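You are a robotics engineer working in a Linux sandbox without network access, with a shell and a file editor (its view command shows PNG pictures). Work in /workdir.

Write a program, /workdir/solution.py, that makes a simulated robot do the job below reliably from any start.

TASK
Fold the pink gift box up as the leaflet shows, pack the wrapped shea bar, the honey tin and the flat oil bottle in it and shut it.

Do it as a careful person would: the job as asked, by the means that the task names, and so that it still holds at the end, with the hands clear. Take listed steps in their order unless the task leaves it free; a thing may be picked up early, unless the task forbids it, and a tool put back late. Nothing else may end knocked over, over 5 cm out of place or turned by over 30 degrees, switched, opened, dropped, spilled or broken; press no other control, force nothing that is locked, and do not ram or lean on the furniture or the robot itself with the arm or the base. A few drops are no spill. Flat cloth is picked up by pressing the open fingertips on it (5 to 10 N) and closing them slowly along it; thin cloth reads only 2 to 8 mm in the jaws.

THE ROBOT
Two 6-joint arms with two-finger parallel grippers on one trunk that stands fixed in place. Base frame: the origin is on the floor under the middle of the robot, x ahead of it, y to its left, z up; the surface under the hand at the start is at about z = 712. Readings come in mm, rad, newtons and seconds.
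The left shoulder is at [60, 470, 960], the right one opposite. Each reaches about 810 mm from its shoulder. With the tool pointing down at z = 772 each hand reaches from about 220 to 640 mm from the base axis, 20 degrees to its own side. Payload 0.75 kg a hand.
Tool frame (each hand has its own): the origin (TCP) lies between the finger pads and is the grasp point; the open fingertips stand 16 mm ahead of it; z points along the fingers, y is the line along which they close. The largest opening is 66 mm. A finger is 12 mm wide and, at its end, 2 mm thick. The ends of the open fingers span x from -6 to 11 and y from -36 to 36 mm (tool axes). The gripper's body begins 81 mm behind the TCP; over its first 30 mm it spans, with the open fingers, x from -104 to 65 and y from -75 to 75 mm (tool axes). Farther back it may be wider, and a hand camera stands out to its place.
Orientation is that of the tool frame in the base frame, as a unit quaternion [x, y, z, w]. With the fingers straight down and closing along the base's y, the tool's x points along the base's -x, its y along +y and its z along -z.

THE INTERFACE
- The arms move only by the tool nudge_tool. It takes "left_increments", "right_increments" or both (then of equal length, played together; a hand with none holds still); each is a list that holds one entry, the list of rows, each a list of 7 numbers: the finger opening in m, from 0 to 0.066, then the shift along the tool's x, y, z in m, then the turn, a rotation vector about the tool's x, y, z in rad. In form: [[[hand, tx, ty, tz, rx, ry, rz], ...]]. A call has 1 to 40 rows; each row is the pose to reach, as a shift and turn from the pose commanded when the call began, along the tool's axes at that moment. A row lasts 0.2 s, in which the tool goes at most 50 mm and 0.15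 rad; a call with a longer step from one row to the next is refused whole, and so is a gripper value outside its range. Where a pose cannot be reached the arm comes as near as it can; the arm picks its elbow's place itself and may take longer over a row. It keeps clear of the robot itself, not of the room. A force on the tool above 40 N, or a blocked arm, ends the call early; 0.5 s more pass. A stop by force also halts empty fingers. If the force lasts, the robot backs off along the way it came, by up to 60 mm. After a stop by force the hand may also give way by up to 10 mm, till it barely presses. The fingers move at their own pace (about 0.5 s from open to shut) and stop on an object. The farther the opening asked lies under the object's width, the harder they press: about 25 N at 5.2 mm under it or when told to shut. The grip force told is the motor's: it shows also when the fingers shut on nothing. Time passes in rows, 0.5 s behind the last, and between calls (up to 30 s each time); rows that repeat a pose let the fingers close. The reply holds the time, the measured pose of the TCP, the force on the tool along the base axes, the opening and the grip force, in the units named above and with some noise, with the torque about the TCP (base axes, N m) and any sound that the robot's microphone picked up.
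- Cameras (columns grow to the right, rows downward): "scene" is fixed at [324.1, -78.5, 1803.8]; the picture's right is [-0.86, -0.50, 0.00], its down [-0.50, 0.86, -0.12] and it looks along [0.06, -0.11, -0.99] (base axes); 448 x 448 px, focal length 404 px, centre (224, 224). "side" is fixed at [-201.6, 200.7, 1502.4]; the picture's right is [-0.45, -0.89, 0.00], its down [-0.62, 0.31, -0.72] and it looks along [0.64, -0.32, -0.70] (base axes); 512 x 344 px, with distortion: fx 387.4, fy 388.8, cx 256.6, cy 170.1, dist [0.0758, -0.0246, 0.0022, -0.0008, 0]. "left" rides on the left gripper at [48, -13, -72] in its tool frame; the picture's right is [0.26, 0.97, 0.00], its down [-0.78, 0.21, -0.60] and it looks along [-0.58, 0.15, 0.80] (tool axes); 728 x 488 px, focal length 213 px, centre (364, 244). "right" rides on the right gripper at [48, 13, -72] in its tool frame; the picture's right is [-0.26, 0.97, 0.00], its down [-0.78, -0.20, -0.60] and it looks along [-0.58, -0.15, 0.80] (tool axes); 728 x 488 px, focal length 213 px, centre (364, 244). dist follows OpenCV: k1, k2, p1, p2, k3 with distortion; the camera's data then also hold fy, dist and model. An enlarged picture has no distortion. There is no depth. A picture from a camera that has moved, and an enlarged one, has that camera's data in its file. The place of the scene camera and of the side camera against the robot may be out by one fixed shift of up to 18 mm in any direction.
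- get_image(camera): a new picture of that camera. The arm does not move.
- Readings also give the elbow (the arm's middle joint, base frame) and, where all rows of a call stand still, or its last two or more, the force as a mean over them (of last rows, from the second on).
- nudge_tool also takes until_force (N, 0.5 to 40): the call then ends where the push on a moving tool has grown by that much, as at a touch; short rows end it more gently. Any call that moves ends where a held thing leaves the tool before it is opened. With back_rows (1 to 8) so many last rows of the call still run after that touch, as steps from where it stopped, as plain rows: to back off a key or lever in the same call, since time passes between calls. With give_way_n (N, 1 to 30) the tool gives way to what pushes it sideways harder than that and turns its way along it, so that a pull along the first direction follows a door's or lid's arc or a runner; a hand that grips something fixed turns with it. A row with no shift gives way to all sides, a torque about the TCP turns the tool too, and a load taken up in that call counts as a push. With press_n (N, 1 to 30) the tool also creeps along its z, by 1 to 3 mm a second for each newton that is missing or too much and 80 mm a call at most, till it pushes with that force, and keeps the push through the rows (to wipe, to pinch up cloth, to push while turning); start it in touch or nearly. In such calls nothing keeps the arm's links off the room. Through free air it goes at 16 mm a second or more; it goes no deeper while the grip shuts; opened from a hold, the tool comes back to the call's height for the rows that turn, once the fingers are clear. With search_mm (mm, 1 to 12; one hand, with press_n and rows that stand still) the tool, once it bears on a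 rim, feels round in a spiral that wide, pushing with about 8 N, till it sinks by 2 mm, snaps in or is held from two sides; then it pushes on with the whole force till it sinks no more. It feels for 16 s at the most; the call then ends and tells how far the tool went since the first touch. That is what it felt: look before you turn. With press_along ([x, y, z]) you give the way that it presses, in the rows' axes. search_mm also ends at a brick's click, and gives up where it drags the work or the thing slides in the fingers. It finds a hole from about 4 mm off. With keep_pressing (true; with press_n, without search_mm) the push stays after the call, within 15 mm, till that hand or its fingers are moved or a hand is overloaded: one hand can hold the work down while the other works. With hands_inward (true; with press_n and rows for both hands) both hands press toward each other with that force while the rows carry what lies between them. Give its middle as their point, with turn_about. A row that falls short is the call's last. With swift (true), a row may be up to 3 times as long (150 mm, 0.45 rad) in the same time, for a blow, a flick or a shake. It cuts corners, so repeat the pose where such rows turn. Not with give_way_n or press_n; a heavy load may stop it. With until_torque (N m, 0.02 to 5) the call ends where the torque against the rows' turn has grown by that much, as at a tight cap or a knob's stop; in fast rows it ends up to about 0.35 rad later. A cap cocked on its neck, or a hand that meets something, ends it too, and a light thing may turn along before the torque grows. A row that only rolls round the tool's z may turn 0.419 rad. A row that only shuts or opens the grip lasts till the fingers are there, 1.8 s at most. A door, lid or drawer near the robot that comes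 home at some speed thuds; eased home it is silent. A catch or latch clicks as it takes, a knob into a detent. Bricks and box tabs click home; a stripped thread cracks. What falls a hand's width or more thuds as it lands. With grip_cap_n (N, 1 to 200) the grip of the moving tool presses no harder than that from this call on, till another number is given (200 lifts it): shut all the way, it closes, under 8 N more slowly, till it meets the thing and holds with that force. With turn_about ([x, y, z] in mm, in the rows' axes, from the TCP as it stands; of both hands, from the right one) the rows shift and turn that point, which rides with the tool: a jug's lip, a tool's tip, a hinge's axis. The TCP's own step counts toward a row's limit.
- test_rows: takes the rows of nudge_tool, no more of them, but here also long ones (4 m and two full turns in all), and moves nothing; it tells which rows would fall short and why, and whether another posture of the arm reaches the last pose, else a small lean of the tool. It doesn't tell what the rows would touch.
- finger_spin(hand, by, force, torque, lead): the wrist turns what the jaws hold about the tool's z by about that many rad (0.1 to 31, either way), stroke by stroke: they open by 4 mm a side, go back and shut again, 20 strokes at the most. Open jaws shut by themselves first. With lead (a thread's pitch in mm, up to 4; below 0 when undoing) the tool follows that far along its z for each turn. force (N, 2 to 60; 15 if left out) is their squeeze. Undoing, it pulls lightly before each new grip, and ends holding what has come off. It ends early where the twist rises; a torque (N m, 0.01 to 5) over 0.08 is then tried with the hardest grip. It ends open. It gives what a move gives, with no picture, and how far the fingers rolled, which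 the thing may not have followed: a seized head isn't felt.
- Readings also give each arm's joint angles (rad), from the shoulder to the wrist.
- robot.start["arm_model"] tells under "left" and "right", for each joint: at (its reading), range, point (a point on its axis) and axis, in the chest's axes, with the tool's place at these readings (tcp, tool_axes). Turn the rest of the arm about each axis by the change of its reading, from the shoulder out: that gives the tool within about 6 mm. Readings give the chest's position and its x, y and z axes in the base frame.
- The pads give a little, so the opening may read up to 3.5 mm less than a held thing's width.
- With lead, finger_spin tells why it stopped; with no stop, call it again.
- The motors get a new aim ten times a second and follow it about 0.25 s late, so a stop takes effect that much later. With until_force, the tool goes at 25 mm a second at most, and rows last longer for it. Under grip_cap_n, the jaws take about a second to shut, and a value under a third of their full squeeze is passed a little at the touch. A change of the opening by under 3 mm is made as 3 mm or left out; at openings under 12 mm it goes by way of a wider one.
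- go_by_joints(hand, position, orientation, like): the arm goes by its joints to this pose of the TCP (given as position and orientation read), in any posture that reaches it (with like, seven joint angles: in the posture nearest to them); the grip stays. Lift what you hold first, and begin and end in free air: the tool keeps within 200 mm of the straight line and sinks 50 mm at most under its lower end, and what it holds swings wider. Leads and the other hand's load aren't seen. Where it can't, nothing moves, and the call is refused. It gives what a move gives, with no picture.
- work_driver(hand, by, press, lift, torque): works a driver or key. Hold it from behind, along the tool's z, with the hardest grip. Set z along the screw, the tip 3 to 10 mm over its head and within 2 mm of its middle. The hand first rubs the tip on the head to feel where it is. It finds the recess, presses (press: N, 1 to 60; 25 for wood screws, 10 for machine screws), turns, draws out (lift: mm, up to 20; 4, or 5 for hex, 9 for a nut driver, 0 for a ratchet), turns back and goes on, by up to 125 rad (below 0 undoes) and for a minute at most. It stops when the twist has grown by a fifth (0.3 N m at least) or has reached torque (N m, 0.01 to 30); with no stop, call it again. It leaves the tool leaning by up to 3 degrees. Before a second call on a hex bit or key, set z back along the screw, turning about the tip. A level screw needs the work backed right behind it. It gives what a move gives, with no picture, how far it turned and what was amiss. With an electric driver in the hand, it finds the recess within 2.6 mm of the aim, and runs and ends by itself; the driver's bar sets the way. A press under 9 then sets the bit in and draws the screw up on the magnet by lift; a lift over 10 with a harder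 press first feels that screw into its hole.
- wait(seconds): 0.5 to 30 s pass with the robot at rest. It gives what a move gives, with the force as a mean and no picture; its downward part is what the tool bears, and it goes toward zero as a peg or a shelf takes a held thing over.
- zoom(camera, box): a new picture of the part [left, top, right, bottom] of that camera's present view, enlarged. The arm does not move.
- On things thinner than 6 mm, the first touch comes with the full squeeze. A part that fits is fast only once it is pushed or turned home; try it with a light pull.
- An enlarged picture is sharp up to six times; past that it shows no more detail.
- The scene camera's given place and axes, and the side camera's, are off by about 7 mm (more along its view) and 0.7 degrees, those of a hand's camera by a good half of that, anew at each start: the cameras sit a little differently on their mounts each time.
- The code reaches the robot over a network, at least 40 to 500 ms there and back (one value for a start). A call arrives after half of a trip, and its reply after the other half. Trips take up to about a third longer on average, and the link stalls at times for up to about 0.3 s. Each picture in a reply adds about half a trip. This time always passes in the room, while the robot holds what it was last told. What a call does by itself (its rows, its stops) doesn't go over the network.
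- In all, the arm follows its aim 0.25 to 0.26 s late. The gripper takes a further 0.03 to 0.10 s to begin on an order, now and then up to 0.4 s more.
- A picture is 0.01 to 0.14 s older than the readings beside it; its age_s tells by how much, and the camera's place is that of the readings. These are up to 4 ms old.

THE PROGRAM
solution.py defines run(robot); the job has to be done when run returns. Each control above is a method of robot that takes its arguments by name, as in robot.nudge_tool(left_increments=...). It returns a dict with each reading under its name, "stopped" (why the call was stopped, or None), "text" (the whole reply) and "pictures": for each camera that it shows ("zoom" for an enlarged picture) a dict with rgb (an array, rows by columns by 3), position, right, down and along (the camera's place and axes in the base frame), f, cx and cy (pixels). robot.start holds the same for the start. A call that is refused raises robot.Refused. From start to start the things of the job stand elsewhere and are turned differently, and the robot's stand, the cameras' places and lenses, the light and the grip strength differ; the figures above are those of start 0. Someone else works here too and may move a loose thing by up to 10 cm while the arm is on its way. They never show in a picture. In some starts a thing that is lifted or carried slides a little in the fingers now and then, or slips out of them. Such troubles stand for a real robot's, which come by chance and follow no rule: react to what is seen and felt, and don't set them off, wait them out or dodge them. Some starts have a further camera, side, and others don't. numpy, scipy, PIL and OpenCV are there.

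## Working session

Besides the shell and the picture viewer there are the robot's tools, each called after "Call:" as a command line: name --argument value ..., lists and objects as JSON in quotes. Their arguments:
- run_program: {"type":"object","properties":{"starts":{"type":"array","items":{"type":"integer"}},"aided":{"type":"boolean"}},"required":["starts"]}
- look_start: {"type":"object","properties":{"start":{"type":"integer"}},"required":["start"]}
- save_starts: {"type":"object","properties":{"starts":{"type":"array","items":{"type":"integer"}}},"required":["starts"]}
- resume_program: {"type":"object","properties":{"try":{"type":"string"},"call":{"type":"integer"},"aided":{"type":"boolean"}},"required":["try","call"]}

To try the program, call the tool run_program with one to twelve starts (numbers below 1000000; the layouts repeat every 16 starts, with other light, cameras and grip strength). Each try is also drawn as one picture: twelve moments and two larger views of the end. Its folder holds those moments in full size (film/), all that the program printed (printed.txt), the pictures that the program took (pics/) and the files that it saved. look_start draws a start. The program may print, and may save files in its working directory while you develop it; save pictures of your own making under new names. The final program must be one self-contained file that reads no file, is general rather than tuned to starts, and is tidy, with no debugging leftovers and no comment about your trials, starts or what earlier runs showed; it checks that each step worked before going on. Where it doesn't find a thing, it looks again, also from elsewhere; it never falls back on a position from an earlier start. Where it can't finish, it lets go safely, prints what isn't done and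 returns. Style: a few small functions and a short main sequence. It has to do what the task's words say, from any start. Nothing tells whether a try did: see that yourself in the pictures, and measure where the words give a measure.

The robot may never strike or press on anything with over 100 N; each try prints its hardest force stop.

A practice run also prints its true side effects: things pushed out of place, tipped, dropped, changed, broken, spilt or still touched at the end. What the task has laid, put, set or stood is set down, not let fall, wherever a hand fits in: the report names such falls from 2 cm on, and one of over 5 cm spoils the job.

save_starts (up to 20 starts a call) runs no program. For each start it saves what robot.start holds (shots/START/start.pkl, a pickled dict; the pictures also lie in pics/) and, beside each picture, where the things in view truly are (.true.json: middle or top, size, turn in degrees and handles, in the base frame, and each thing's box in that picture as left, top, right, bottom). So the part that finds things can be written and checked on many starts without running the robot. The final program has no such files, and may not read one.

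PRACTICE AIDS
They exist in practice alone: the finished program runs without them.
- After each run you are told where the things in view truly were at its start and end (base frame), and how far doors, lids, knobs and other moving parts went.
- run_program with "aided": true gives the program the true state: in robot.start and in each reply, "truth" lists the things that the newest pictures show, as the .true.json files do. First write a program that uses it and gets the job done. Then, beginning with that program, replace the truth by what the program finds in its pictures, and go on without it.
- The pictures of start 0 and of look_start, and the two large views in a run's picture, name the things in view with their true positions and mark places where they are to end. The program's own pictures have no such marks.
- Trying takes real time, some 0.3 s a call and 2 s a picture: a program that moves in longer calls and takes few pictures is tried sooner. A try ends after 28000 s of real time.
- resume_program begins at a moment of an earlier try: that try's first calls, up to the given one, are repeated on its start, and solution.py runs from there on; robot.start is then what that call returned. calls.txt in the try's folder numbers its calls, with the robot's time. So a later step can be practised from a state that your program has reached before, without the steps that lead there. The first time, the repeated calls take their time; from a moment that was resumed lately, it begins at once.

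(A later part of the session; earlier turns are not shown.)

Call:
resume_program --try "078_start21" --call 73 --aided true

```text
start 21: the program ran to its end; ended at 334 s after 46 calls; force stops 0; side effects: none; picture: runs/080_start21/film.png
truly, at the start (base frame, mm): pink gift box middle [469.0, -172.0, 713.0], turned -174.0 degrees; wrapped shea bar middle [427.0, 109.0, 722.0], turned 54.0 degrees; pink gift box inside top [469.0, -173.0, 715.0], turned -174.0 degrees; honey tin middle [339.0, 54.0, 722.0], turned -173.0 degrees; flat oil bottle middle [513.0, 140.0, 721.0], turned 146.0 degrees; pink gift box right side middle [359.0, -183.0, 713.0], turned to 0.0 degrees (shut 90.0, open 0.0); pink gift box right back ear middle [369.0, -278.0, 713.0], turned to 0.0 degrees (shut 90.0, open 0.0); pink gift box right front ear middle [349.0, -87.0, 713.0], turned to -0.0 degrees (shut 90.0, open 0.0); pink gift box back wall middle [479.0, -267.0, 713.0], turned to -0.0 degrees (shut 90.0, open 0.0); pink gift box front wall middle [459.0, -77.0, 713.0], turned to -0.0 degrees (shut 90.0, open 0.0); pink gift box right lid wing middle [389.0, -371.0, 713.0], turned to 0.0 degrees (shut 90.0, open 0.0); pink gift box wall top middle [456.0, -49.0, 713.0], turned to -0.0 degrees (shut 90.0, open 0.0); pink gift box lid middle [489.0, -357.0, 713.0], turned to -0.0 degrees (shut 90.0, open 0.0); pink gift box inner wall middle [453.0, -23.0, 713.0], turned to 0.0 degrees (shut 90.0, open 0.0); pink gift box left side middle [579.0, -160.0, 713.0], turned to 0.0 degrees (shut 90.0, open 0.0); pink gift box left back ear middle [589.0, -255.0, 713.0], turned to 0.0 degrees (shut 90.0, open 0.0)
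truly, at the end (base frame, mm): pink gift box middle [356.0, -137.0, 714.0], turned -174.0 degrees; wrapped shea bar middle [574.0, 218.0, 722.0], turned -175.0 degrees; pink gift box inside top [357.0, -139.0, 715.0], turned -174.0 degrees; honey tin middle [499.0, 222.0, 722.0], turned -146.0 degrees; flat oil bottle middle [513.0, 140.0, 721.0], turned 146.0 degrees; pink gift box right side middle [246.0, -148.0, 714.0], turned to 0.2 degrees (shut 90.0, open 0.0); pink gift box right back ear middle [256.0, -243.0, 714.0], turned to 0.9 degrees (shut 90.0, open 0.0); pink gift box right front ear middle [237.0, -51.0, 714.0], turned to 0.4 degrees (shut 90.0, open 0.0); beeswax candle middle [246.0, 385.0, 732.0], turned 0.0 degrees; pink gift box right lid wing middle [276.0, -335.0, 714.0], turned to 0.1 degrees (shut 90.0, open 0.0); red candle cup middle [246.0, 465.0, 727.0], turned 0.0 degrees; pink gift box back wall middle [366.0, -232.0, 714.0], turned to 0.0 degrees (shut 90.0, open 0.0); white bowl middle [406.0, 400.0, 744.0], turned 0.0 degrees; pink gift box front wall middle [347.0, -42.0, 714.0], turned to 0.1 degrees (shut 90.0, open 0.0); pink gift box wall top middle [344.0, -14.0, 714.0], turned to 0.0 degrees (shut 90.0, open 0.0); blue dish middle [346.0, 270.0, 719.0], turned 0.0 degrees
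truly, parts that move: pink gift box right side turns from 90 (shut) to 0 (open) degrees: 0 at the start, -0.2 to 0.2 on the way, 0.2 at the end; pink gift box right back ear turns from 90 (shut) to 0 (open) degrees: 0 at the start, 0 to 0.9 on the way, 0.9 at the end; pink gift box right front ear turns from 90 (shut) to 0 (open) degrees: -0 at the start, -0 to 0.4 on the way, 0.4 at the end; pink gift box back wall turns from 90 (shut) to 0 (open) degrees: -0 at the start, -0 to 0.1 on the way, 0 at the end; pink gift box front wall turns from 90 (shut) to 0 (open) degrees: -0 at the start, -0 to 0.1 on the way, 0.1 at the end; pink gift box right lid wing turns from 90 (shut) to 0 (open) degrees: 0 at the start, 0 to 0.1 on the way, 0.1 at the end; pink gift box wall top turns from 90 (shut) to 0 (open) degrees: -0 at the start, -0 to -0 on the way, 0 at the end; pink gift box lid turns from 90 (shut) to 0 (open) degrees: -0 at the start, -0.1 to -0 on the way, -0 at the end
```

```bash
cd /workdir; grep -v "travel\|fit" runs/080_start21/log2.txt | cut -c1-150
```

```text
75 R 224s touch/pin [110.6   3.3   8.7] e [ 0.9  3.3 -1.2] F [-3 -2  1] w 65.9 0N 
76 R 226s touch/pin [111.9   3.8   3.9] e [2.2 3.8 1. ] F [-4 -3 17] w 66.0 0N 
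77 R 227s pin/stroke [97.3  1.6  8.4] e [-8.4  1.6  4.1] F [-3 -1  2] w 65.9 0N (469 -172 714 y-174 t0)
78 R 229s pin/stroke [97.4  1.5  5.3] e [1.  1.5 3.1] F [-3 -2 29] w 65.8 0N (469 -172 713 y-174 t0)
79 R 232s stroke/run [96.8  1.2 17. ] e [ 7.7  1.2 -2.8] F [-12  -8  28] w 49.4 0N (470 -171 713 y-174 t0) RBE=1
80 R 234s release/stroke [83.5  0.3 23.2] e [-1.3  0.3  3.9] F [-1 -1 -1] w 48.9 0N (475 -169 713 y-174 t0)
81 R 235s release/stroke [91.  -0.  28.1] e [-1.  -0.   0.9] F [ 6  3 -2] w 65.9 0N 
82 R 237s release/stroke [79.1  0.6 69.2] e [-0.9  0.6  1.2] F [ 0  0 -2] w 65.9 0N 
73 236s stroke right RS 0 
82 245s look right RS (477 -168 y185) err [2.4 0.7] -0.5 RS=1/0
88 R 255s touch/press [42.5 41.7  9.5] e [ 2.5  1.7 -0.5] F [-3 -2  2] w 20.0 0N 
89 R 257s touch/press [40.4 41.   5.2] e [0.4 1.  2.2] F [-5 -2 12] w 20.0 0N (476 -169 713 y-174 t0)
90 R 258s press/drag [40.4 41.   5.3] e [0.4 1.  0.1] F [2 0 9] w 20.0 0N 
91 R 260s drag/run [89.5 21.4  6. ] e [-1.5  2.2  0.8] F [4 1 2] w 19.8 0N (440 -159 713 y-175 t0)
92 R 262s withdraw/drag [92.6 18.5  6.1] e [ 1.7 -0.7  0.9] F [ 0  0 -2] w 20.0 0N (439 -158 713 y-175 t0)
93 R 263s withdraw/drag [98.3 21.2 32.9] e [ 1.  -1.4  0.6] F [ 2  2 -2] w 20.0 0N 
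86 262s drag right   6  w20.0
93 276s look right RS (443 -157 y185) err [4.3 0. ] 0.3 RS=0/0
99 R 287s touch/press [41.3 40.8 10.2] e [1.3 0.8 0.2] F [-3 -2  2] w 20.0 0N 
100 R 288s touch/press [41.5 41.   4.6] e [1.5 1.  1.6] F [-6 -5 15] w 20.0 0N (440 -158 713 y-175 t0)
101 R 289s press/drag [41.3 41.   4.5] e [ 1.3  1.  -0.1] F [ 0  0 19] w 20.0 0N 
102 R 292s drag/run [87.8 25.6  5.1] e [-3.2  6.2  0.5] F [4 0 6] w 19.8 0N (399 -148 713 y-174 t0)
103 R 293s withdraw/drag [90.9 19.3  5.7] e [-0.1 -0.1  1. ] F [-1  0 -2] w 20.0 0N (398 -147 714 y-174 t0)
104 R 294s withdraw/drag [97.3 22.3 31.3] e [ 0.2 -1.  -0.3] F [ 2  2 -3] w 20.0 0N 
97 294s drag right   12  w20.0
104 304s look right RS (403 -146 y185) err [5.9 0.2] -0.5 RS=0/0
110 R 315s touch/press [41.3 41.1 10.3] e [1.3 1.1 0.3] F [-1 -2  2] w 20.0 0N 
111 R 316s touch/press [42.1 41.3  4.9] e [2.1 1.3 1.9] F [-4 -3 13] w 20.0 0N (398 -147 713 y-174 t0)
112 R 317s press/drag [42.  41.5  4.8] e [ 2.   1.5 -0.1] F [ 2  3 19] w 20.0 0N 
113 R 320s drag/run [86.4 28.1  5. ] e [-4.5  8.9  0.1] F [ 6  1 10] w 20.0 0N (358 -139 713 y-174 t0)
114 R 321s withdraw/drag [92.  17.6  6.2] e [ 1.  -1.7  1.3] F [ 1  0 -2] w 20.0 0N (356 -137 714 y-174 t0)
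115 R 322s withdraw/drag [97.1 22.6 33.2] e [ 0.3 -1.   1.3] F [ 2  3 -2] w 20.0 0N 
108 322s drag right   20  w20.0
115 332s look right RS (363 -136 y186) err [7.5 0.1] -0.3 RS=1/0
```

```bash
cd /workdir && ls && wc -l src/*.py && ls runs | tail -30
```

```text
__pycache__
dev
pics
runs
shots
solution.py
src
start0
  110 src/a_head.py
  147 src/b_arm.py
  104 src/c_box.py
  220 src/d_sight.py
   62 src/e_items.py
  151 src/f_rig.py
  102 src/g_look.py
  173 src/h_carry.py
  381 src/i_fold.py
   29 src/z_main.py
 1479 total
063_start15
064_start0
064_start11
064_start12
064_start3
064_start6
064_start9
065_start15
066_start11
067_start11
068_start11
069_start11
070_start11
071_start11
072_start11
073_start11
074_start11
075_start11
076_start11
077_start11
078_start16
078_start17
078_start18
078_start19
078_start20
078_start21
078_start23
078_start24
079_start21
080_start21
```

```bash
cd /workdir && cat src/a_head.py src/b_arm.py src/c_box.py
```

```text
from contextlib import suppress
from itertools import compress, islice, product

import cv2
import numpy as np
from scipy.ndimage import map_coordinates
from scipy.spatial.transform import Rotation

UP = np.array([0.0, 0.0, 1.0])
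TABLE = 712.0
CARD = 3.0
FLIP = np.diag([-1.0, -1.0, 1.0])  # half a turn about the tool's axis
TIP = np.array([3.0, 0.0, 16.0])  # middle of the shut fingertips, tool frame
BODY = np.array([[x, side * y, -81] for x, y in ((-104, 30), (-20, 75), (20, 75), (65, 30)) for side in (-1, 1)])
OUTERMOST = np.vstack([BODY, [(3, -42, 16), (3, 42, 16), (-108, 0, -135), (42, 0, -154), (0, 42, -154), (0, -42, -154)]]) - TIP
TRUNK = (180, 860)  # the robot's own body lies behind this x and below this z
DECK = (192, 800)  # its deck hides what lies behind this x and below this z
JOINTS = [0, 1, 3, 4, 5, 6]
DEAD_BAND = np.radians([0.27, 0.13, 0.19, 0.14, 0.1, 0.33])  # lag of each unloaded joint through friction
STIFFNESS = 1000 * np.array([70, 265, 210, 78, 55, 10])  # of each joint, N mm per rad
HAND = np.array([(0, y, -96, 24) for y in (-55, -20, 20, 55)] + [(0, y, -50, 22) for y in (-25, 25)]  # as balls
                + [(-45, 0, -105, 30), (-78, 0, -105, 34), (46, 0, -85, 27), (0, 0, -140, 40), (0, 0, -190, 40)])
FINGERS = np.array([(364, 184), (170, 212), (90, 330), (60, 420), (0, 420), (0, 488),  # hidden in a hand's picture
                    (728, 488), (728, 420), (668, 420), (638, 330), (558, 212)])


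class Failed(Exception):
    """A step could not be done."""


class Stopped(Failed):
    """A move did not run its course."""


def unit(v):
    v = np.asarray(v, float)
    return v / np.linalg.norm(v)


def along(degrees):
    return np.array([np.cos(np.radians(degrees)), np.sin(np.radians(degrees))])


def azimuth(v):
    return np.degrees(np.arctan2(v[1], v[0]))


def turn(rotvec):
    return cv2.Rodrigues(np.asarray(rotvec, float))[0]


def turn_of(R):
    return Rotation.from_matrix(R).as_rotvec()


def spin(axis, degrees):
    return turn(unit(axis) * np.radians(degrees))


def axes(z, y):
    z = unit(z)
    y = unit(y - z * (z @ y))
    return np.column_stack([np.cross(y, z), y, z])


def lean(azimuth, tilt, roll=0.0):
    """Tool pointing down with its wrist leaning towards an azimuth; at roll 0 the jaws close across the lean."""
    u = spin(UP, azimuth)[:, 0]
    t = np.radians(tilt)
    return axes(-u * np.sin(t) - UP * np.cos(t), np.cross(u, UP)) @ spin(UP, roll)


def swung(pose, point, axis, degrees, grip=None):
    """A pose turned about a line."""
    R = spin(axis, degrees)
    return point + R @ (pose[0] - point), R @ pose[1], pose[2] if grip is None else grip


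def rows_between(a, b, shift, angle):
    """How many steps of at most that shift and angle lead from one pose to another."""
    return int(max(np.linalg.norm(b[0] - a[0]) / shift, np.linalg.norm(turn_of(b[1] @ a[1].T)) / angle)) + 1


def between(a, b, steps):
    """Evenly spaced poses after a, up to b."""
    swing = turn_of(b[1] @ a[1].T)
    return [(a[0] + (b[0] - a[0]) * t, turn(swing * t) @ a[1], b[2]) for t in np.arange(1, steps + 1) / steps]


def through(stages, steps):
    """Evenly spaced rows of numbers that lead through the given ones."""
    legs = zip(stages, stages[1:], np.broadcast_to(steps, len(stages) - 1))
    return np.vstack([np.linspace(a, b, count, endpoint=False) for a, b, count in legs] + [stages[-1]])


def off_trunk(tip, R):
    """How far a hand keeps from the robot's own body."""
    return (tip + OUTERMOST @ R.T - [TRUNK[0], np.inf, TRUNK[1]]).max(1).min()


def spared(tip, R, margin):
    """The nearest place above and ahead at which a hand keeps that far from the robot's own body."""
    return tip + max(0, margin - off_trunk(tip, R)) * np.array([1, 0, 1])


def gap(path, other):
    """The least distance between two hands anywhere on their paths."""
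    a, b = (np.vstack([tip + (HAND[:, :3] - TIP) @ R.T for tip, R, _ in poses]) for poses in (path, other))
    reach = np.tile(HAND[:, 3], len(path))[:, None] + np.tile(HAND[:, 3], len(other))
    return (np.linalg.norm(a[:, None] - b, axis=2) - reach).min()


class Arm:
    """One arm: its kinematics, the error of its readings and the pose it was last told."""

    def __init__(self, name, start):
        model = start["arm_model"][name]
        chest = np.array(start["chest position"], float)
        self.name = name
        self.side = 1 if name == "left" else -1
        self.eye = np.array([48, -13 * self.side, -72]) - TIP  # its camera, from the fingertips
        self.rest = np.array(model["at"])[JOINTS]
        self.range = np.array(model["range"])[JOINTS] + [0.04, -0.04]
        self.range[[2, 4], 0] = 0.22  # clear of the stretched elbow and of the straight wrist
        self.points = np.array(model["point"])[JOINTS] + chest
        self.axes = np.array([unit(model["axis"][j]) for j in JOINTS])
        self.tcp = np.array(model["tcp"]) + chest
        self.tool = Rotation.from_matrix(np.array(model["tool_axes"]).T).as_matrix()
        self.error = np.zeros(18)  # joint zeros, base shift and turn, camera shift and turn
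        self.update(start)
        self.push = np.zeros(3)  # force that the fingertips are to exert
        self.aim = (None, None, 66.0)
        self.rest_here()

    def update(self, reply):
        self.read = (np.array(reply[self.name + "_position"], float),
                     Rotation.from_quat(reply[self.name + "_orientation"]).as_matrix())
        self.q = np.array(reply[self.name + "_joint angles"])[JOINTS]
        self.width = reply[self.name + "_gripper_width"]
        self.squeeze = reply[self.name + "_gripper_force"]
        self.force = np.array(reply[self.name + "_force"], float)

    def chain(self, q):
        """TCP, tool axes, and a point and the direction of each joint's axis."""
        R, shift, points, directions = np.eye(3), np.zeros(3), [], []
        for point, axis, angle in zip(self.points, self.axes, q - self.rest):
            points.append(R @ point + shift)
            directions.append(R @ axis)
            step = turn(axis * angle)
            shift = shift + R @ (point - step @ point)
            R = R @ step
        return R @ self.tcp + shift, R @ self.tool, np.array(points), np.array(directions)

    def effect(self, q, point):
        """How joint angles and a shift and turn of the arm's base move a point that rides on the tool."""
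        _, _, points, directions = self.chain(q)
        eye = np.eye(3)
        return np.block([[np.cross(directions, point - points).T, eye, np.cross(eye, point - points[1]).T],
                         [directions.T, 0 * eye, eye]])

    def true_chain(self, q):
        p, R, points, directions = self.chain(q + self.error[:6])
        tilt = turn(self.error[9:12])
        return tilt @ (p - points[1]) + points[1] + self.error[6:9], tilt @ R, points, directions

    def corrected(self, read, q):
        """The true TCP and tool axes behind a reading."""
        p, R = self.chain(q)[:2]
        true_p, true_R = self.true_chain(q)[:2]
        return read[0] + true_p - p, true_R @ R.T @ read[1]

    def pose(self):
        """Where the fingertips truly are, and the tool's axes."""
        p, R = self.corrected(self.read, self.q)
        return p + R @ TIP, R

    def solve(self, tip, R, q, bounded=False):
        """Joint angles near q that put the fingertips there, and by how much they miss.

        Bounded, the joints keep inside their ranges, and the tool rather leans than misses its place."""
        low, high = self.range.T if bounded else (-9, 9)
        weight = 30 if bounded else 200
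        for _ in range(40):
            q = np.clip(q, low, high)
            p, now, points, directions = self.true_chain(q)
            p = p + now @ TIP
            miss = np.r_[tip - p, weight * turn_of(R @ now.T)]
            J = np.vstack([np.cross(directions, p - points).T, weight * directions.T])
            J = J * ~((q <= low) & (miss @ J < 0) | (q >= high) & (miss @ J > 0))
            step = np.linalg.solve(J.T @ J + 9 * np.eye(6), J.T @ miss)
            if np.abs(step).max() < 5e-5:
                break
            q = q + step * min(1, 0.4 / np.abs(step).max())
        return np.clip(q, low, high), np.linalg.norm(miss)

    def posture(self, tip, R):
        """Joint angles for a pose, elbow up and with the wrist unwound."""
        away = tip - 216 * R[:, 2] - self.points[1]
        ahead = self.tcp - self.points[1]
        waist = self.rest[0] + np.arctan2(away[1], away[0]) - np.arctan2(ahead[1], ahead[0])
        q = np.array([waist, 0.6, 1.2, 0.0, 1.2, 0.0])
        q[5] = turn_of(self.chain(q)[1].T @ R)[2] * np.sign(self.axes[5] @ self.tool[:, 2])
        q = self.solve(tip, R, q)[0]
        return (q + np.pi) % (2 * np.pi) - np.pi

    def stretch(self, pose):
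        """The distance from shoulder to wrist, as a share of the most."""
        wrist = pose[0] - 216 * pose[1][:, 2]
        return np.linalg.norm(wrist - self.points[1]) / np.linalg.norm(np.diff(self.points[[1, 2, 4]], axis=0), axis=1).sum()

    def room(self, path):
        """How far, in rad, a path keeps from the ends of the joints' ranges; below zero if it is out of reach."""
        q, least = self.posture(*path[0][:2]), np.inf
        for tip, R, _ in path:
            q, miss = self.solve(tip, R, q)
            least = min(least, (q - self.range[:, 0]).min(), (self.range[:, 1] - q).min(), 1 - miss, off_trunk(tip, R) / 100)
        return least

    def best_roll(self, path):
        """Of the two rolls that give the same grip, the path in that one which leaves the joints more room."""
        return max(([(tip, R @ roll, grip) for tip, R, grip in path] for roll in (np.eye(3), FLIP)), key=self.room)

    def trail(self):
        return np.linalg.norm(self.pose()[0] - self.aim[0])

    def sag(self, q):
        """How far each joint gives under the arm's own weight."""
        p, R, points, directions = self.chain(q)
        weights = ((points[2], 9.1, 2), (points[4], 4.9, 3), (p - 90 * R[:, 2] - 2 * R[:, 0], 2.6, 6))
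        return sum((np.cross(at - points, -weight * UP) * directions).sum(1) * (np.arange(6) < borne)
                   for at, weight, borne in weights) / STIFFNESS

    def rest_here(self):
        """Guesses from the readings what the motors aim at, as is needed after a stop."""
        self.told, self.sure = self.chain(self.q - self.sag(self.q))[:2], False
        self.aim_q, self.lag, self.strain = self.q, np.zeros(6), np.zeros(6)
        self.aim = (*self.pose(), self.aim[2])

    def line(self, tip=None, R=None, grip=None, speed=30, start=None):
        """Evenly spaced poses from the present aim (or from start) to a new one."""
        start = start or self.aim
        end = [old if new is None else new for old, new in zip(start, (tip, R, grip))]
        return between(start, end, rows_between(start, end, speed, min(0.11, speed / 100)))

    def commands(self, path):
        """The poses to tell the motors so that the fingertips follow a path in spite of errors and friction."""
        out = []
        for tip, R, grip in path:
            q, miss = self.solve(tip, R, self.aim_q)
            if miss > 1 or (np.minimum(q - self.range[:, 0], self.range[:, 1] - q) < 0).any():
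                q = self.solve(tip, R, self.aim_q, bounded=True)[0]
            strain = self.effect(q, tip)[:3, :6].T @ self.push / STIFFNESS
            self.lag = np.clip(self.lag + (q + strain - self.aim_q - self.strain) / np.radians(0.15), -1, 1)
            self.aim_q, self.strain = q, strain
            sag = self.sag(q)
            out.append((*self.chain(q + strain - sag + self.lag * (DEAD_BAND + 0.56 * np.abs(sag)))[:2], grip))
        return out


def mirrored(half):
    return half + [(-x, y) for x, y in half[::-1]]


def blank():
    """The panels of the flat blank: parent, a point of the crease, the way out from the crease, and outline."""
    panels = {
        "base": (None, None, None, mirrored([(86.5, -71.7), (86.5, 71.6)])),
        "front": ("base", (0, -71.7), (0, -1), mirrored([(87.5, -119.8), (87.5, -71.7)])),
        "top": ("front", (0, -119.8), (0, -1), mirrored([(83.3, -126.7), (83.5, -119.8)])),
        "inner": ("top", (0, -126.7), (0, -1), mirrored(
            [(29.5, -172.5), (31, -175.5), (63.5, -175.5), (65, -172.5), (80.7, -172.5), (83.3, -126.7)])),
        "back": ("base", (0, 71.6), (0, 1), mirrored([(87.5, 71.6), (87.5, 119.5)])),
        "lid": ("back", (0, 119.5), (0, 1), mirrored([(83, 119.5), (83, 252.4)])),
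        "flap": ("lid", (0, 252.4), (0, 1), mirrored([(77, 252.4), (66, 294.5)]))}
    for sx in (1, -1):
        def half(outline):
            return [(sx * x, y) for x, y in outline[::sx]]
        panels["side", sx] = ("base", (86.5 * sx, 0), (sx, 0), half([(86.5, -69), (134.8, -69), (134.8, 69), (86.5, 69)]))
        panels["ear", sx, -1] = (("side", sx), (0, -68), (0, -1), half(
            [(89.5, -128), (122.8, -128), (132.8, -108), (132.8, -68), (89.5, -68)]))
        panels["ear", sx, 1] = (("side", sx), (0, 68), (0, 1), half(
            [(89.5, 68), (132.8, 68), (132.8, 104.5), (122.8, 124.3), (89.5, 124.3)]))
        panels["wing", sx] = ("lid", (82.2 * sx, 0), (sx, 0), half(
            [(82.2, 126.5), (90, 129.5), (97, 134.5), (104, 141.5), (113, 155), (121.5, 170), (121.5, 232), (82.2, 247.5)]))
    return panels


def rim(outline):
    """Points every 4 mm along an outline, with the outward direction at each."""
    rows = []
    for a, b in zip(np.array(outline), np.roll(outline, -1, 0)):
        way, length = unit(b - a), np.linalg.norm(b - a)
        rows += [(*(a + way * s), 0, way[1], -way[0], 0) for s in np.arange(2 + length % 4 / 2, length - 1.9, 4)]
    return np.array(rows)


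PANELS = blank()
CREASES = list(PANELS)[1:]
RIMS = {name: rim(panel[3]) for name, panel in PANELS.items()}
SIDES = [("side", 1), ("side", -1)]
LOCKED = ["front", "top", "inner", ("ear", 1, -1), ("ear", -1, -1), *SIDES]  # what the tabs hold in place
FLAPS = {"inner": (48.5, [(0, -124)]), "flap": (42, [(0, 252.4)]),  # how long each is, and where its crease may be worked
         **{("side", sx): (48.3, [(86.5 * sx, y) for y in (0, 22, -22, 44, -44)]) for sx in (1, -1)},
         **{("wing", sx): (39.3, [(82.2 * sx, 200)]) for sx in (1, -1)}}


class Box:
    """Place and folds of the box; its frame has x to its right, y to its back and its origin under the base's middle."""

    def __init__(self, x, y, yaw, angles=None):
        self.origin, self.yaw, self.R = np.array([x, y, TABLE]), yaw, spin(UP, yaw)
        self.angles = angles or dict.fromkeys(CREASES, 0.0)

    def at(self, x, y, z=0.0):
        return self.origin + self.R @ [x, y, z]

    def way(self, x, y, z=0.0):
        return self.R @ unit([x, y, z])

    def frames(self):
        """For each panel, the turn and shift that lead from the flat blank to the room, and the creases that carry it."""
        frames = {"base": (self.R, self.at(0, 0, CARD / 2), {})}
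        for name in CREASES:
            parent, point, out, _ = PANELS[name]
            R, shift, creases = frames[parent]
            point, axis = np.array([*point, 0]), np.array([out[1], -out[0], 0])
            fold = turn(axis * np.radians(self.angles[name]))
            frames[name] = (R @ fold, shift + R @ (point - fold @ point), {**creases, name: (shift + R @ point, R @ axis)})
        return frames

    def faces(self):
        """The corners of both faces of every panel."""
        return [np.array(PANELS[name][3]) @ R[:, :2].T + shift + side * CARD / 2 * R[:, 2]
                for name, (R, shift, _) in self.frames().items() for side in (-1, 1)]

    def rims(self):
        return np.vstack([RIMS[name][:, :3] @ R.T + shift for name, (R, shift, _) in self.frames().items()])

    def cover(self):
        """Points of the table that lie under the box."""
        middles = [face.mean(0) for face in self.faces()[::2]]
        return np.vstack([self.rims()[::2], middles])[:, :2]

    def local(self, points):
        """Points on the table as seen in the box's frame."""
        return (points - self.origin[:2]) @ self.R[:2, :2]

    def on(self, name, point, folds, tool=np.eye(3)):
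        """Where a point and axes that ride on a panel of the blank come to be with some creases folded otherwise."""
        R, shift, _ = Box(*self.origin[:2], self.yaw, {**self.angles, **folds}).frames()[name]
        return R @ point + shift, R @ tool

    def towards(self, goal, share):
        """The box that share of the way to another place."""
        x, y, _ = self.origin + share * (goal.origin - self.origin)
        return Box(x, y, self.yaw + share * ((goal.yaw - self.yaw + 180) % 360 - 180), self.angles)


SIDE_PLACE = Box(385, -105, 180)  # here the right hand reaches both sides
WORKPLACE = Box(362, -24, 180)  # here the hands reach the ears and the front wall
LAST_PLACE = Box(380, -12, 180)  # here they have room for the rest
```

```bash
cd /workdir && cat src/d_sight.py src/e_items.py
```

```text
def drawn(outlines, shape):
    """A mask of what the outlines cover."""
    mask = np.zeros(shape, np.uint8)
    for outline in outlines:
        cv2.fillPoly(mask, [np.round((np.clip(outline, -9999, 9999) - 0.5) * 8).astype(np.int32)], 1, shift=3)
    return mask


def sample(image, pixels):
    return map_coordinates(image, [pixels[..., 1] - 0.5, pixels[..., 0] - 0.5], order=1, mode="nearest")


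def past_deck(eye, rays):
    """Whether rays from a camera go down clear of the robot's deck."""
    return rays[..., 0] * (eye[2] - DECK[1]) > np.minimum(rays[..., 2], 0) * (eye[0] - DECK[0])


class View:
    """A picture, the place of its camera, and which of its pixels show card (1), table (-1) or neither."""

    def __init__(self, picture, arm=None):
        self.rgb, self.f, self.centre = picture["rgb"], picture["f"], np.array([picture["cx"], picture["cy"]])
        self.given = np.array(picture["position"], float), np.column_stack([picture[k] for k in ("right", "down", "along")])
        self.arm, self.reading = arm, arm and (arm.read, arm.q)
        logs = np.log(cv2.GaussianBlur(self.rgb.astype(np.float32), (0, 0), 0.7) + 8)
        red, blue = logs[..., 0] - logs[..., 1], logs[..., 2] - logs[..., 1]
        self.hue = np.dstack([red, blue])
        self.light, self.pink = logs[..., 0], np.minimum(red + blue, 1.3 * red)
        self.pink[(self.rgb[..., 0] > 252) & (self.rgb[..., 1] < 245) & (blue > -0.05)] += 0.12  # card in the sun
        self.place(np.zeros(6))
        rays = np.dstack([*np.indices(red.shape)[::-1] - self.centre[:, None, None], np.full(red.shape, self.f)])
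        self.free = (1 - drawn([FINGERS] if arm else [], red.shape)) * past_deck(self.position, rays @ self.axes.T)
        card = (self.pink > 0.14) & (self.light > np.log(70))
        table = (self.pink < 0.1) & (blue < 0) & (self.light > np.log(100)) & (self.rgb[..., 1] < 250)
        self.evidence = (card.astype(np.float32) - table) * self.free
        slope = cv2.GaussianBlur(np.hypot(*np.gradient(logs[..., 1])), (0, 0), 1.2)
        self.lines = np.pad((np.minimum(10 * slope, 1) * self.free)[1:-1, 1:-1], 1)

    def place(self, slack):
        """Puts the camera where the arm's calibration and a further small shift and turn say it is."""
        self.position, self.axes = self.given
        if self.arm:
            (p, R), (true_p, self.tool) = self.reading[0], self.arm.corrected(*self.reading)
            self.position = true_p + self.tool @ ((self.position - p) @ R + self.arm.error[12:15])
            self.axes = self.tool @ turn(self.arm.error[15:]) @ R.T @ self.axes
        self.position, self.axes = self.position + slack[:3], turn(slack[3:]) @ self.axes

    def project(self, points):
        ahead = (points - self.position) @ self.axes
        return self.centre + self.f * ahead[..., :2] / np.maximum(ahead[..., 2:], 5)

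    def plan(self, image, middle, half, step, height):
        """An image as seen from straight above on a level plane; columns run along x and rows along y."""
        grid = np.arange(-half, half + step / 2, step)
        points = np.stack(np.broadcast_arrays(middle[0] + grid, middle[1] + grid[:, None], height), -1)
        pixels = (self.project(points) - 0.5).astype(np.float32)
        return cv2.remap(image, pixels[..., 0], pixels[..., 1], cv2.INTER_LINEAR)

    def bare(self, spots, radius):
        """Whether the table has nothing but its own hue around each spot."""
        hues = np.array([self.plan(self.hue, spot, radius, 4, TABLE) for spot in spots])
        return (abs(hues - np.median(hues, axis=(0, 1, 2))).max(3) > 0.16).mean((1, 2)) < 0.02

    def shadow(self, box):
        return drawn([self.project(face) for face in box.faces()], self.pink.shape)

    def mismatch(self, box):
        """The share of table seen where the panels around the base should be, and of card seen around the box."""
        covered = self.shadow(box)
        inside = self.evidence[covered > drawn([self.project(box.faces()[0])], covered.shape)]
        around = self.evidence[cv2.dilate(covered, np.ones((17, 17))) > cv2.dilate(covered, np.ones((5, 5)))]
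        return (inside < 0).sum() / max(1, (inside > 0).sum()), (around > 0).sum() / max(1, around.size)

    def edges(self, pixels, normals, reach):
        """How far along each normal the card ends, and whether such an end was found."""
        steps = np.arange(-reach - 3, reach + 3.1, 0.5)
        lines = pixels[:, None] + steps[:, None] * normals[:, None]
        pink, light, free = (sample(image, lines) for image in (self.pink, self.light, self.free))
        ends = (pink[:, :-12] > 0.14) & (pink[:, 12:] < 0.14) & (light[:, 12:] > light[:, :-12] - 0.6)
        slope = pink[:, 4:-8] - pink[:, 8:-4]
        merit = slope * ends * free[:, 12:] * free[:, :-12] / (1 + (steps[6:-6] / reach) ** 2 / 2)
        rows, best = np.arange(len(pixels)), np.clip(merit.argmax(1), 1, merit.shape[1] - 2)
        a, b, c = (slope[rows, best + k] for k in (-1, 0, 1))
        nudge = np.clip(0.25 * (a - c) / np.minimum(a - 2 * b + c, -1e-6), -0.5, 0.5)
        return steps[best + 6] + nudge, (merit[rows, best] > 0.05) & (best == merit.argmax(1))


class Tracker:
    """A Kalman filter over both arms' errors, a hand camera's slack, the box's place and folds, and the scene camera."""

    SLACK, PLACE, FOLDS, SCENE = slice(36, 42), slice(42, 45), slice(45, -6), slice(-6, None)

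    def __init__(self, arms):
        self.state = np.zeros(51 + len(CREASES))
        self.parts = {arm: slice(18 * i, 18 * i + 18) for i, arm in enumerate(arms)}
        for arm, part in self.parts.items():
            arm.error = self.state[part]
        arm_doubt = np.r_[np.radians([1, 1, 1, 2, 2, 2]), [4] * 3, [0.005] * 3, [4] * 3, [0.007] * 3]
        self.cov = np.diag(np.r_[arm_doubt, arm_doubt, [1] * 9, [0.3] * len(CREASES), [12] * 3, [0.012] * 3] ** 2)

    @property
    def box(self):
        return Box(*self.state[self.PLACE], dict(zip(CREASES, self.state[self.FOLDS])))

    def index(self, part):
        return np.arange(len(self.state))[45 + CREASES.index(part) if part in CREASES else part]

    def assume(self, part, value, doubt=4):
        """Replaces what is known about a crease or another part of the state."""
        index = np.atleast_1d(self.index(part))
        self.cov[index], self.cov[:, index] = 0, 0
        self.state[index], self.cov[index, index] = value, np.square(doubt)

    def place(self, view):
        view.place(self.state[self.SLACK if view.arm else self.SCENE])

    def search(self, view, yaws):
        """Finds the box anywhere on the table, at one of these turns."""
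        middle, box, found = np.array([380, -60]), self.box, []
        seen = view.plan(view.evidence, middle, 600, 3, TABLE)
        for yaw in yaws:
            faces = [(view.position + (face - view.position) * (TABLE - view.position[2]) / (face[:, 2:] - view.position[2]))
                     for face in Box(*box.origin[:2], yaw, box.angles).faces()]
            shape = drawn([(face - box.origin)[:, :2] / 3 + 110.5 for face in faces], (221, 221))
            _, score, _, at = cv2.minMaxLoc(cv2.matchTemplate(seen, shape.astype(np.float32), cv2.TM_CCORR))
            found.append((score, *(middle - 270 + 3 * np.array(at)), yaw))
        self.assume(self.PLACE, max(found)[1:], [20, 20, 4])

    def scan(self, views, names, expected):
        """Finds roughly how far the named creases are folded."""
        box, trust = self.box, 0 if "lid" in names else 12  # the lines printed on the lid look like edges

        def merit(angles):
            box.angles.update(zip(names, angles))
            rims = box.rims()
            return sum(cv2.sumElems(view.evidence * view.shadow(box))[0] + trust * sample(view.lines, view.project(rims)).sum()
                       for view in views) - abs(angles - expected).sum()
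        steps = np.arange(-30 * (names[0][0] == "ear"), {"inner": 127, "lid": 93}.get(names[-1], 115), 3.0 * len(names))
        return max(product(steps, repeat=len(names)), key=merit)

    def outline(self, view):
        """Pixels of the box's outline, the outward normal at each, and how the state moves them along it."""
        box, rows, edge_on = self.box, [], []
        covered = view.shadow(box)
        for name, (R, shift, creases) in box.frames().items():
            facing = unit(view.position - shift) @ R[:, 2]
            points = RIMS[name][:, :3] @ R.T + shift + np.sign(facing) * CARD / 2 * R[:, 2]
            edge_on += [view.project(points)] * int(abs(facing) < 0.12)
            out = RIMS[name][:, 3:] @ R.T
            across = np.cross(np.cross(out, R[:, 2]), points - view.position)
            across *= np.sign((across * out).sum(1, keepdims=True)) / np.linalg.norm(across @ view.axes[:, :2], axis=1)[:, None]
            depth = (points - view.position) @ view.axes[:, 2]
            pull = across * view.f / np.maximum(depth, 5)[:, None]
            J = np.zeros((len(points), len(self.state)))
            J[:, self.SLACK if view.arm else self.SCENE] = -np.c_[pull, np.cross(points - view.position, pull)]
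            J[:, self.PLACE] = np.c_[pull[:, :2], np.radians(np.cross(points - box.origin, pull)[:, 2])]
            for crease, (point, axis) in creases.items():
                J[:, self.index(crease)] = np.radians(np.cross(points - point, pull) @ axis)
            rows.append((view.project(points), across @ view.axes[:, :2], J, np.linalg.norm(pull, axis=1), depth))
        pixels, normals, J, scale, depth = map(np.concatenate, zip(*rows))
        if view.arm:
            J[:, self.parts[view.arm]] = J[:, self.SLACK] @ np.c_[
                view.arm.effect(view.reading[1], view.position), np.kron(np.eye(2), view.tool)]
        keep = (depth > 30) & (pixels > 4).all(1) & (pixels < np.array(covered.shape[::-1]) - 4).all(1)
        keep &= sample(view.free, pixels) > sample(cv2.dilate(drawn(edge_on, covered.shape), np.ones((7, 7))), pixels)
        for beyond in (2 + 2.5 * scale, 4 + 4 * scale):
            keep &= sample(covered, pixels + beyond[:, None] * normals) == 0
        return pixels[keep], normals[keep], J[keep], scale[keep]

    def misfit(self, view, reach):
        """How far the card's edges lie from the outline, how much each counts, and how the state moves them."""
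        self.place(view)
        pixels, normals, J, scale = self.outline(view)
        misses, found = view.edges(pixels, normals, reach)
        return misses, found / (1 + (5 * misses / reach) ** 2) / (max(reach / 4, 1) ** 2 + scale ** 2), J

    def fit(self, views, loose=()):
        """Fits the state to the card's edges; keeps the result and returns True if the pictures bear it out."""
        self.assume(self.SLACK, 0, np.repeat([0.5, 0.002], 3))
        before, prior, known = self.state.copy(), self.state.copy(), np.linalg.inv(self.cov)
        folds = [self.index(name) for name in loose]
        for reach in (30, 20, 20, 12, 9, 8, 5, 4, 3, 3):
            if loose and reach == 9:
                self.state[folds] = prior[folds] = self.scan(views, loose, before[folds])
            misses, weights, J = map(np.concatenate, zip(*[self.misfit(view, reach) for view in views]))
            if reach > 9:
                weights *= ~J[:, folds].any(1)
            information = known + J.T @ (J * weights[:, None])
            self.state += np.linalg.solve(information, J.T @ (weights * misses) + known @ (prior - self.state))
        holes, spill = np.max([view.mismatch(self.box) for view in views], axis=0)
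        surprise = (self.state - prior) @ known @ (self.state - prior)
        self.quality = (((weights > 0) & (abs(misses) < 1.5)).sum(), len(misses), holes, spill, surprise)
        if self.quality[0] > 40 and holes < 0.25 and spill < 0.2 and surprise < 60:
            self.cov = np.linalg.inv(information)
            return True
        self.state[:] = before
        for view in views:
            self.place(view)
        return False

    def loosen(self, loose):
        """Allows for what the hands may have done to the box since it was last seen."""
        self.assume(self.PLACE, self.state[self.PLACE], [12, 12, 4])
        angles = self.box.angles
        firm = LOCKED if angles["front"] > 85 else ()
        for name, angle in angles.items():
            self.assume(name, angle, 4 if name in loose else 0.2 if name in firm else 1 if abs(angle) < 5 else 2)

    def update(self, views, loose=()):
        """Fits the box where it was, or else wherever the pictures show it."""
        if self.fit(views, loose):
            return True
        place = self.state[self.PLACE].copy()
        self.search(views[0], place[2] + np.arange(-48, 49, 4))
        if self.fit(views, loose):
            return True
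        self.assume(self.PLACE, place, [12, 12, 4])
        return False


def oblong(left, right, low, high):
    return np.array([(left, low), (right, low), (right, high), (left, high)], float)


def disc(radius):
    return radius * np.array([along(a) for a in range(0, 360, 10)])


def tones(rgb):
    """Brightness and yellowness, in a form that the strength of the light only shifts."""
    logs = np.log(np.float32(rgb) + 20)
    return np.dstack([logs[..., 1], logs[..., 1] - logs[..., 2]])


class Item:
    """A thing to pack: how its top looks (x runs across the grip), its slot in the box, and where it was last seen."""

    def __init__(self, name, slot, symmetry, outline, *patches):
        self.name, self.slot, self.symmetry, self.outline, self.patches = name, slot, symmetry, outline, patches
        self.width, self.place, self.yaw, self.boxed = np.ptp(outline[:, 0]), None, 0.0, False

    def likeness(self, yaw, step):
        half = int((np.linalg.norm(self.outline, axis=1).max() + 2) / step)
        rgb = np.full((6 * half + 3, 6 * half + 3, 3), (150, 133, 108), np.float32)
        for outline, colour in self.patches:
            rgb[drawn([(outline @ spin(UP, yaw)[:2, :2].T / step + half + 0.5) * 3], rgb.shape[:2]) > 0] = colour
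        return cv2.GaussianBlur(tones(cv2.resize(rgb, (2 * half + 1,) * 2, interpolation=cv2.INTER_AREA)), (0, 0), 1 / step)

    def match(self, view, middle, half, step, yaws, lift=0):
        """The best likeness in a level square, on the table or above it: its score, place and turn."""
        seen = tones(view.plan(view.rgb, middle, half, step, TABLE + 20 + lift))
        seen, found = cv2.GaussianBlur(seen, (0, 0), 1 / step), []
        for yaw in yaws:
            likeness = self.likeness(yaw, step)
            _, score, _, at = cv2.minMaxLoc(cv2.matchTemplate(seen, likeness, cv2.TM_CCOEFF_NORMED))
            found.append((score, *(middle[:2] - half + step * (np.array(at) + len(likeness) // 2)), yaw))
        score, x, y, yaw = max(found)
        return score, np.array([x, y]), yaw

    def find(self, view, middle, half, rivals):
        """Looks for the thing around a point; notes where it lies if nothing else fits better there."""
        _, place, yaw = self.match(view, middle, half, 2, range(0, self.symmetry, 10))
        self.score, place, yaw = self.match(view, place, 48, 0.75, yaw + np.arange(-8, 9, 2)[:self.symmetry])
        found = self.score > 0.52 and all(
            rival.match(view, place, 46, 2, range(0, rival.symmetry, 10))[0] < self.score for rival in rivals if rival is not self)
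        self.place, self.yaw = (place, yaw) if found else (None, 0.0)
        return found

    def footprint(self):
        return self.outline @ spin(UP, self.yaw)[:2, :2].T + self.place


def gifts():
    bar, tin, bottle, ink = oblong(-20, 20, -31, 31), disc(25.5), oblong(-18, 18, -35, 35), (165, 150, 110)
    return [
        Item("honey tin", (1, -26), 1, tin, (tin, (175, 170, 165)), (disc(22.5), (220, 190, 105)), (disc(13), (200, 170, 95))),
        Item("flat oil bottle", (-43, 25), 360, bottle, (oblong(-17.5, 17.5, -35, 20), (70, 100, 50)),
             (oblong(-14, 14, -26, 11), (205, 200, 175)), (oblong(-8, 8, 21, 35), (195, 145, 50))),
        Item("wrapped shea bar", (41, 28), 180, bar, (bar, (215, 200, 155)), (oblong(-2.5, 2.5, -26, 26), ink),
             (oblong(7, 11, -15, 15), ink), (oblong(-11, -7, -15, 15), ink))]
```

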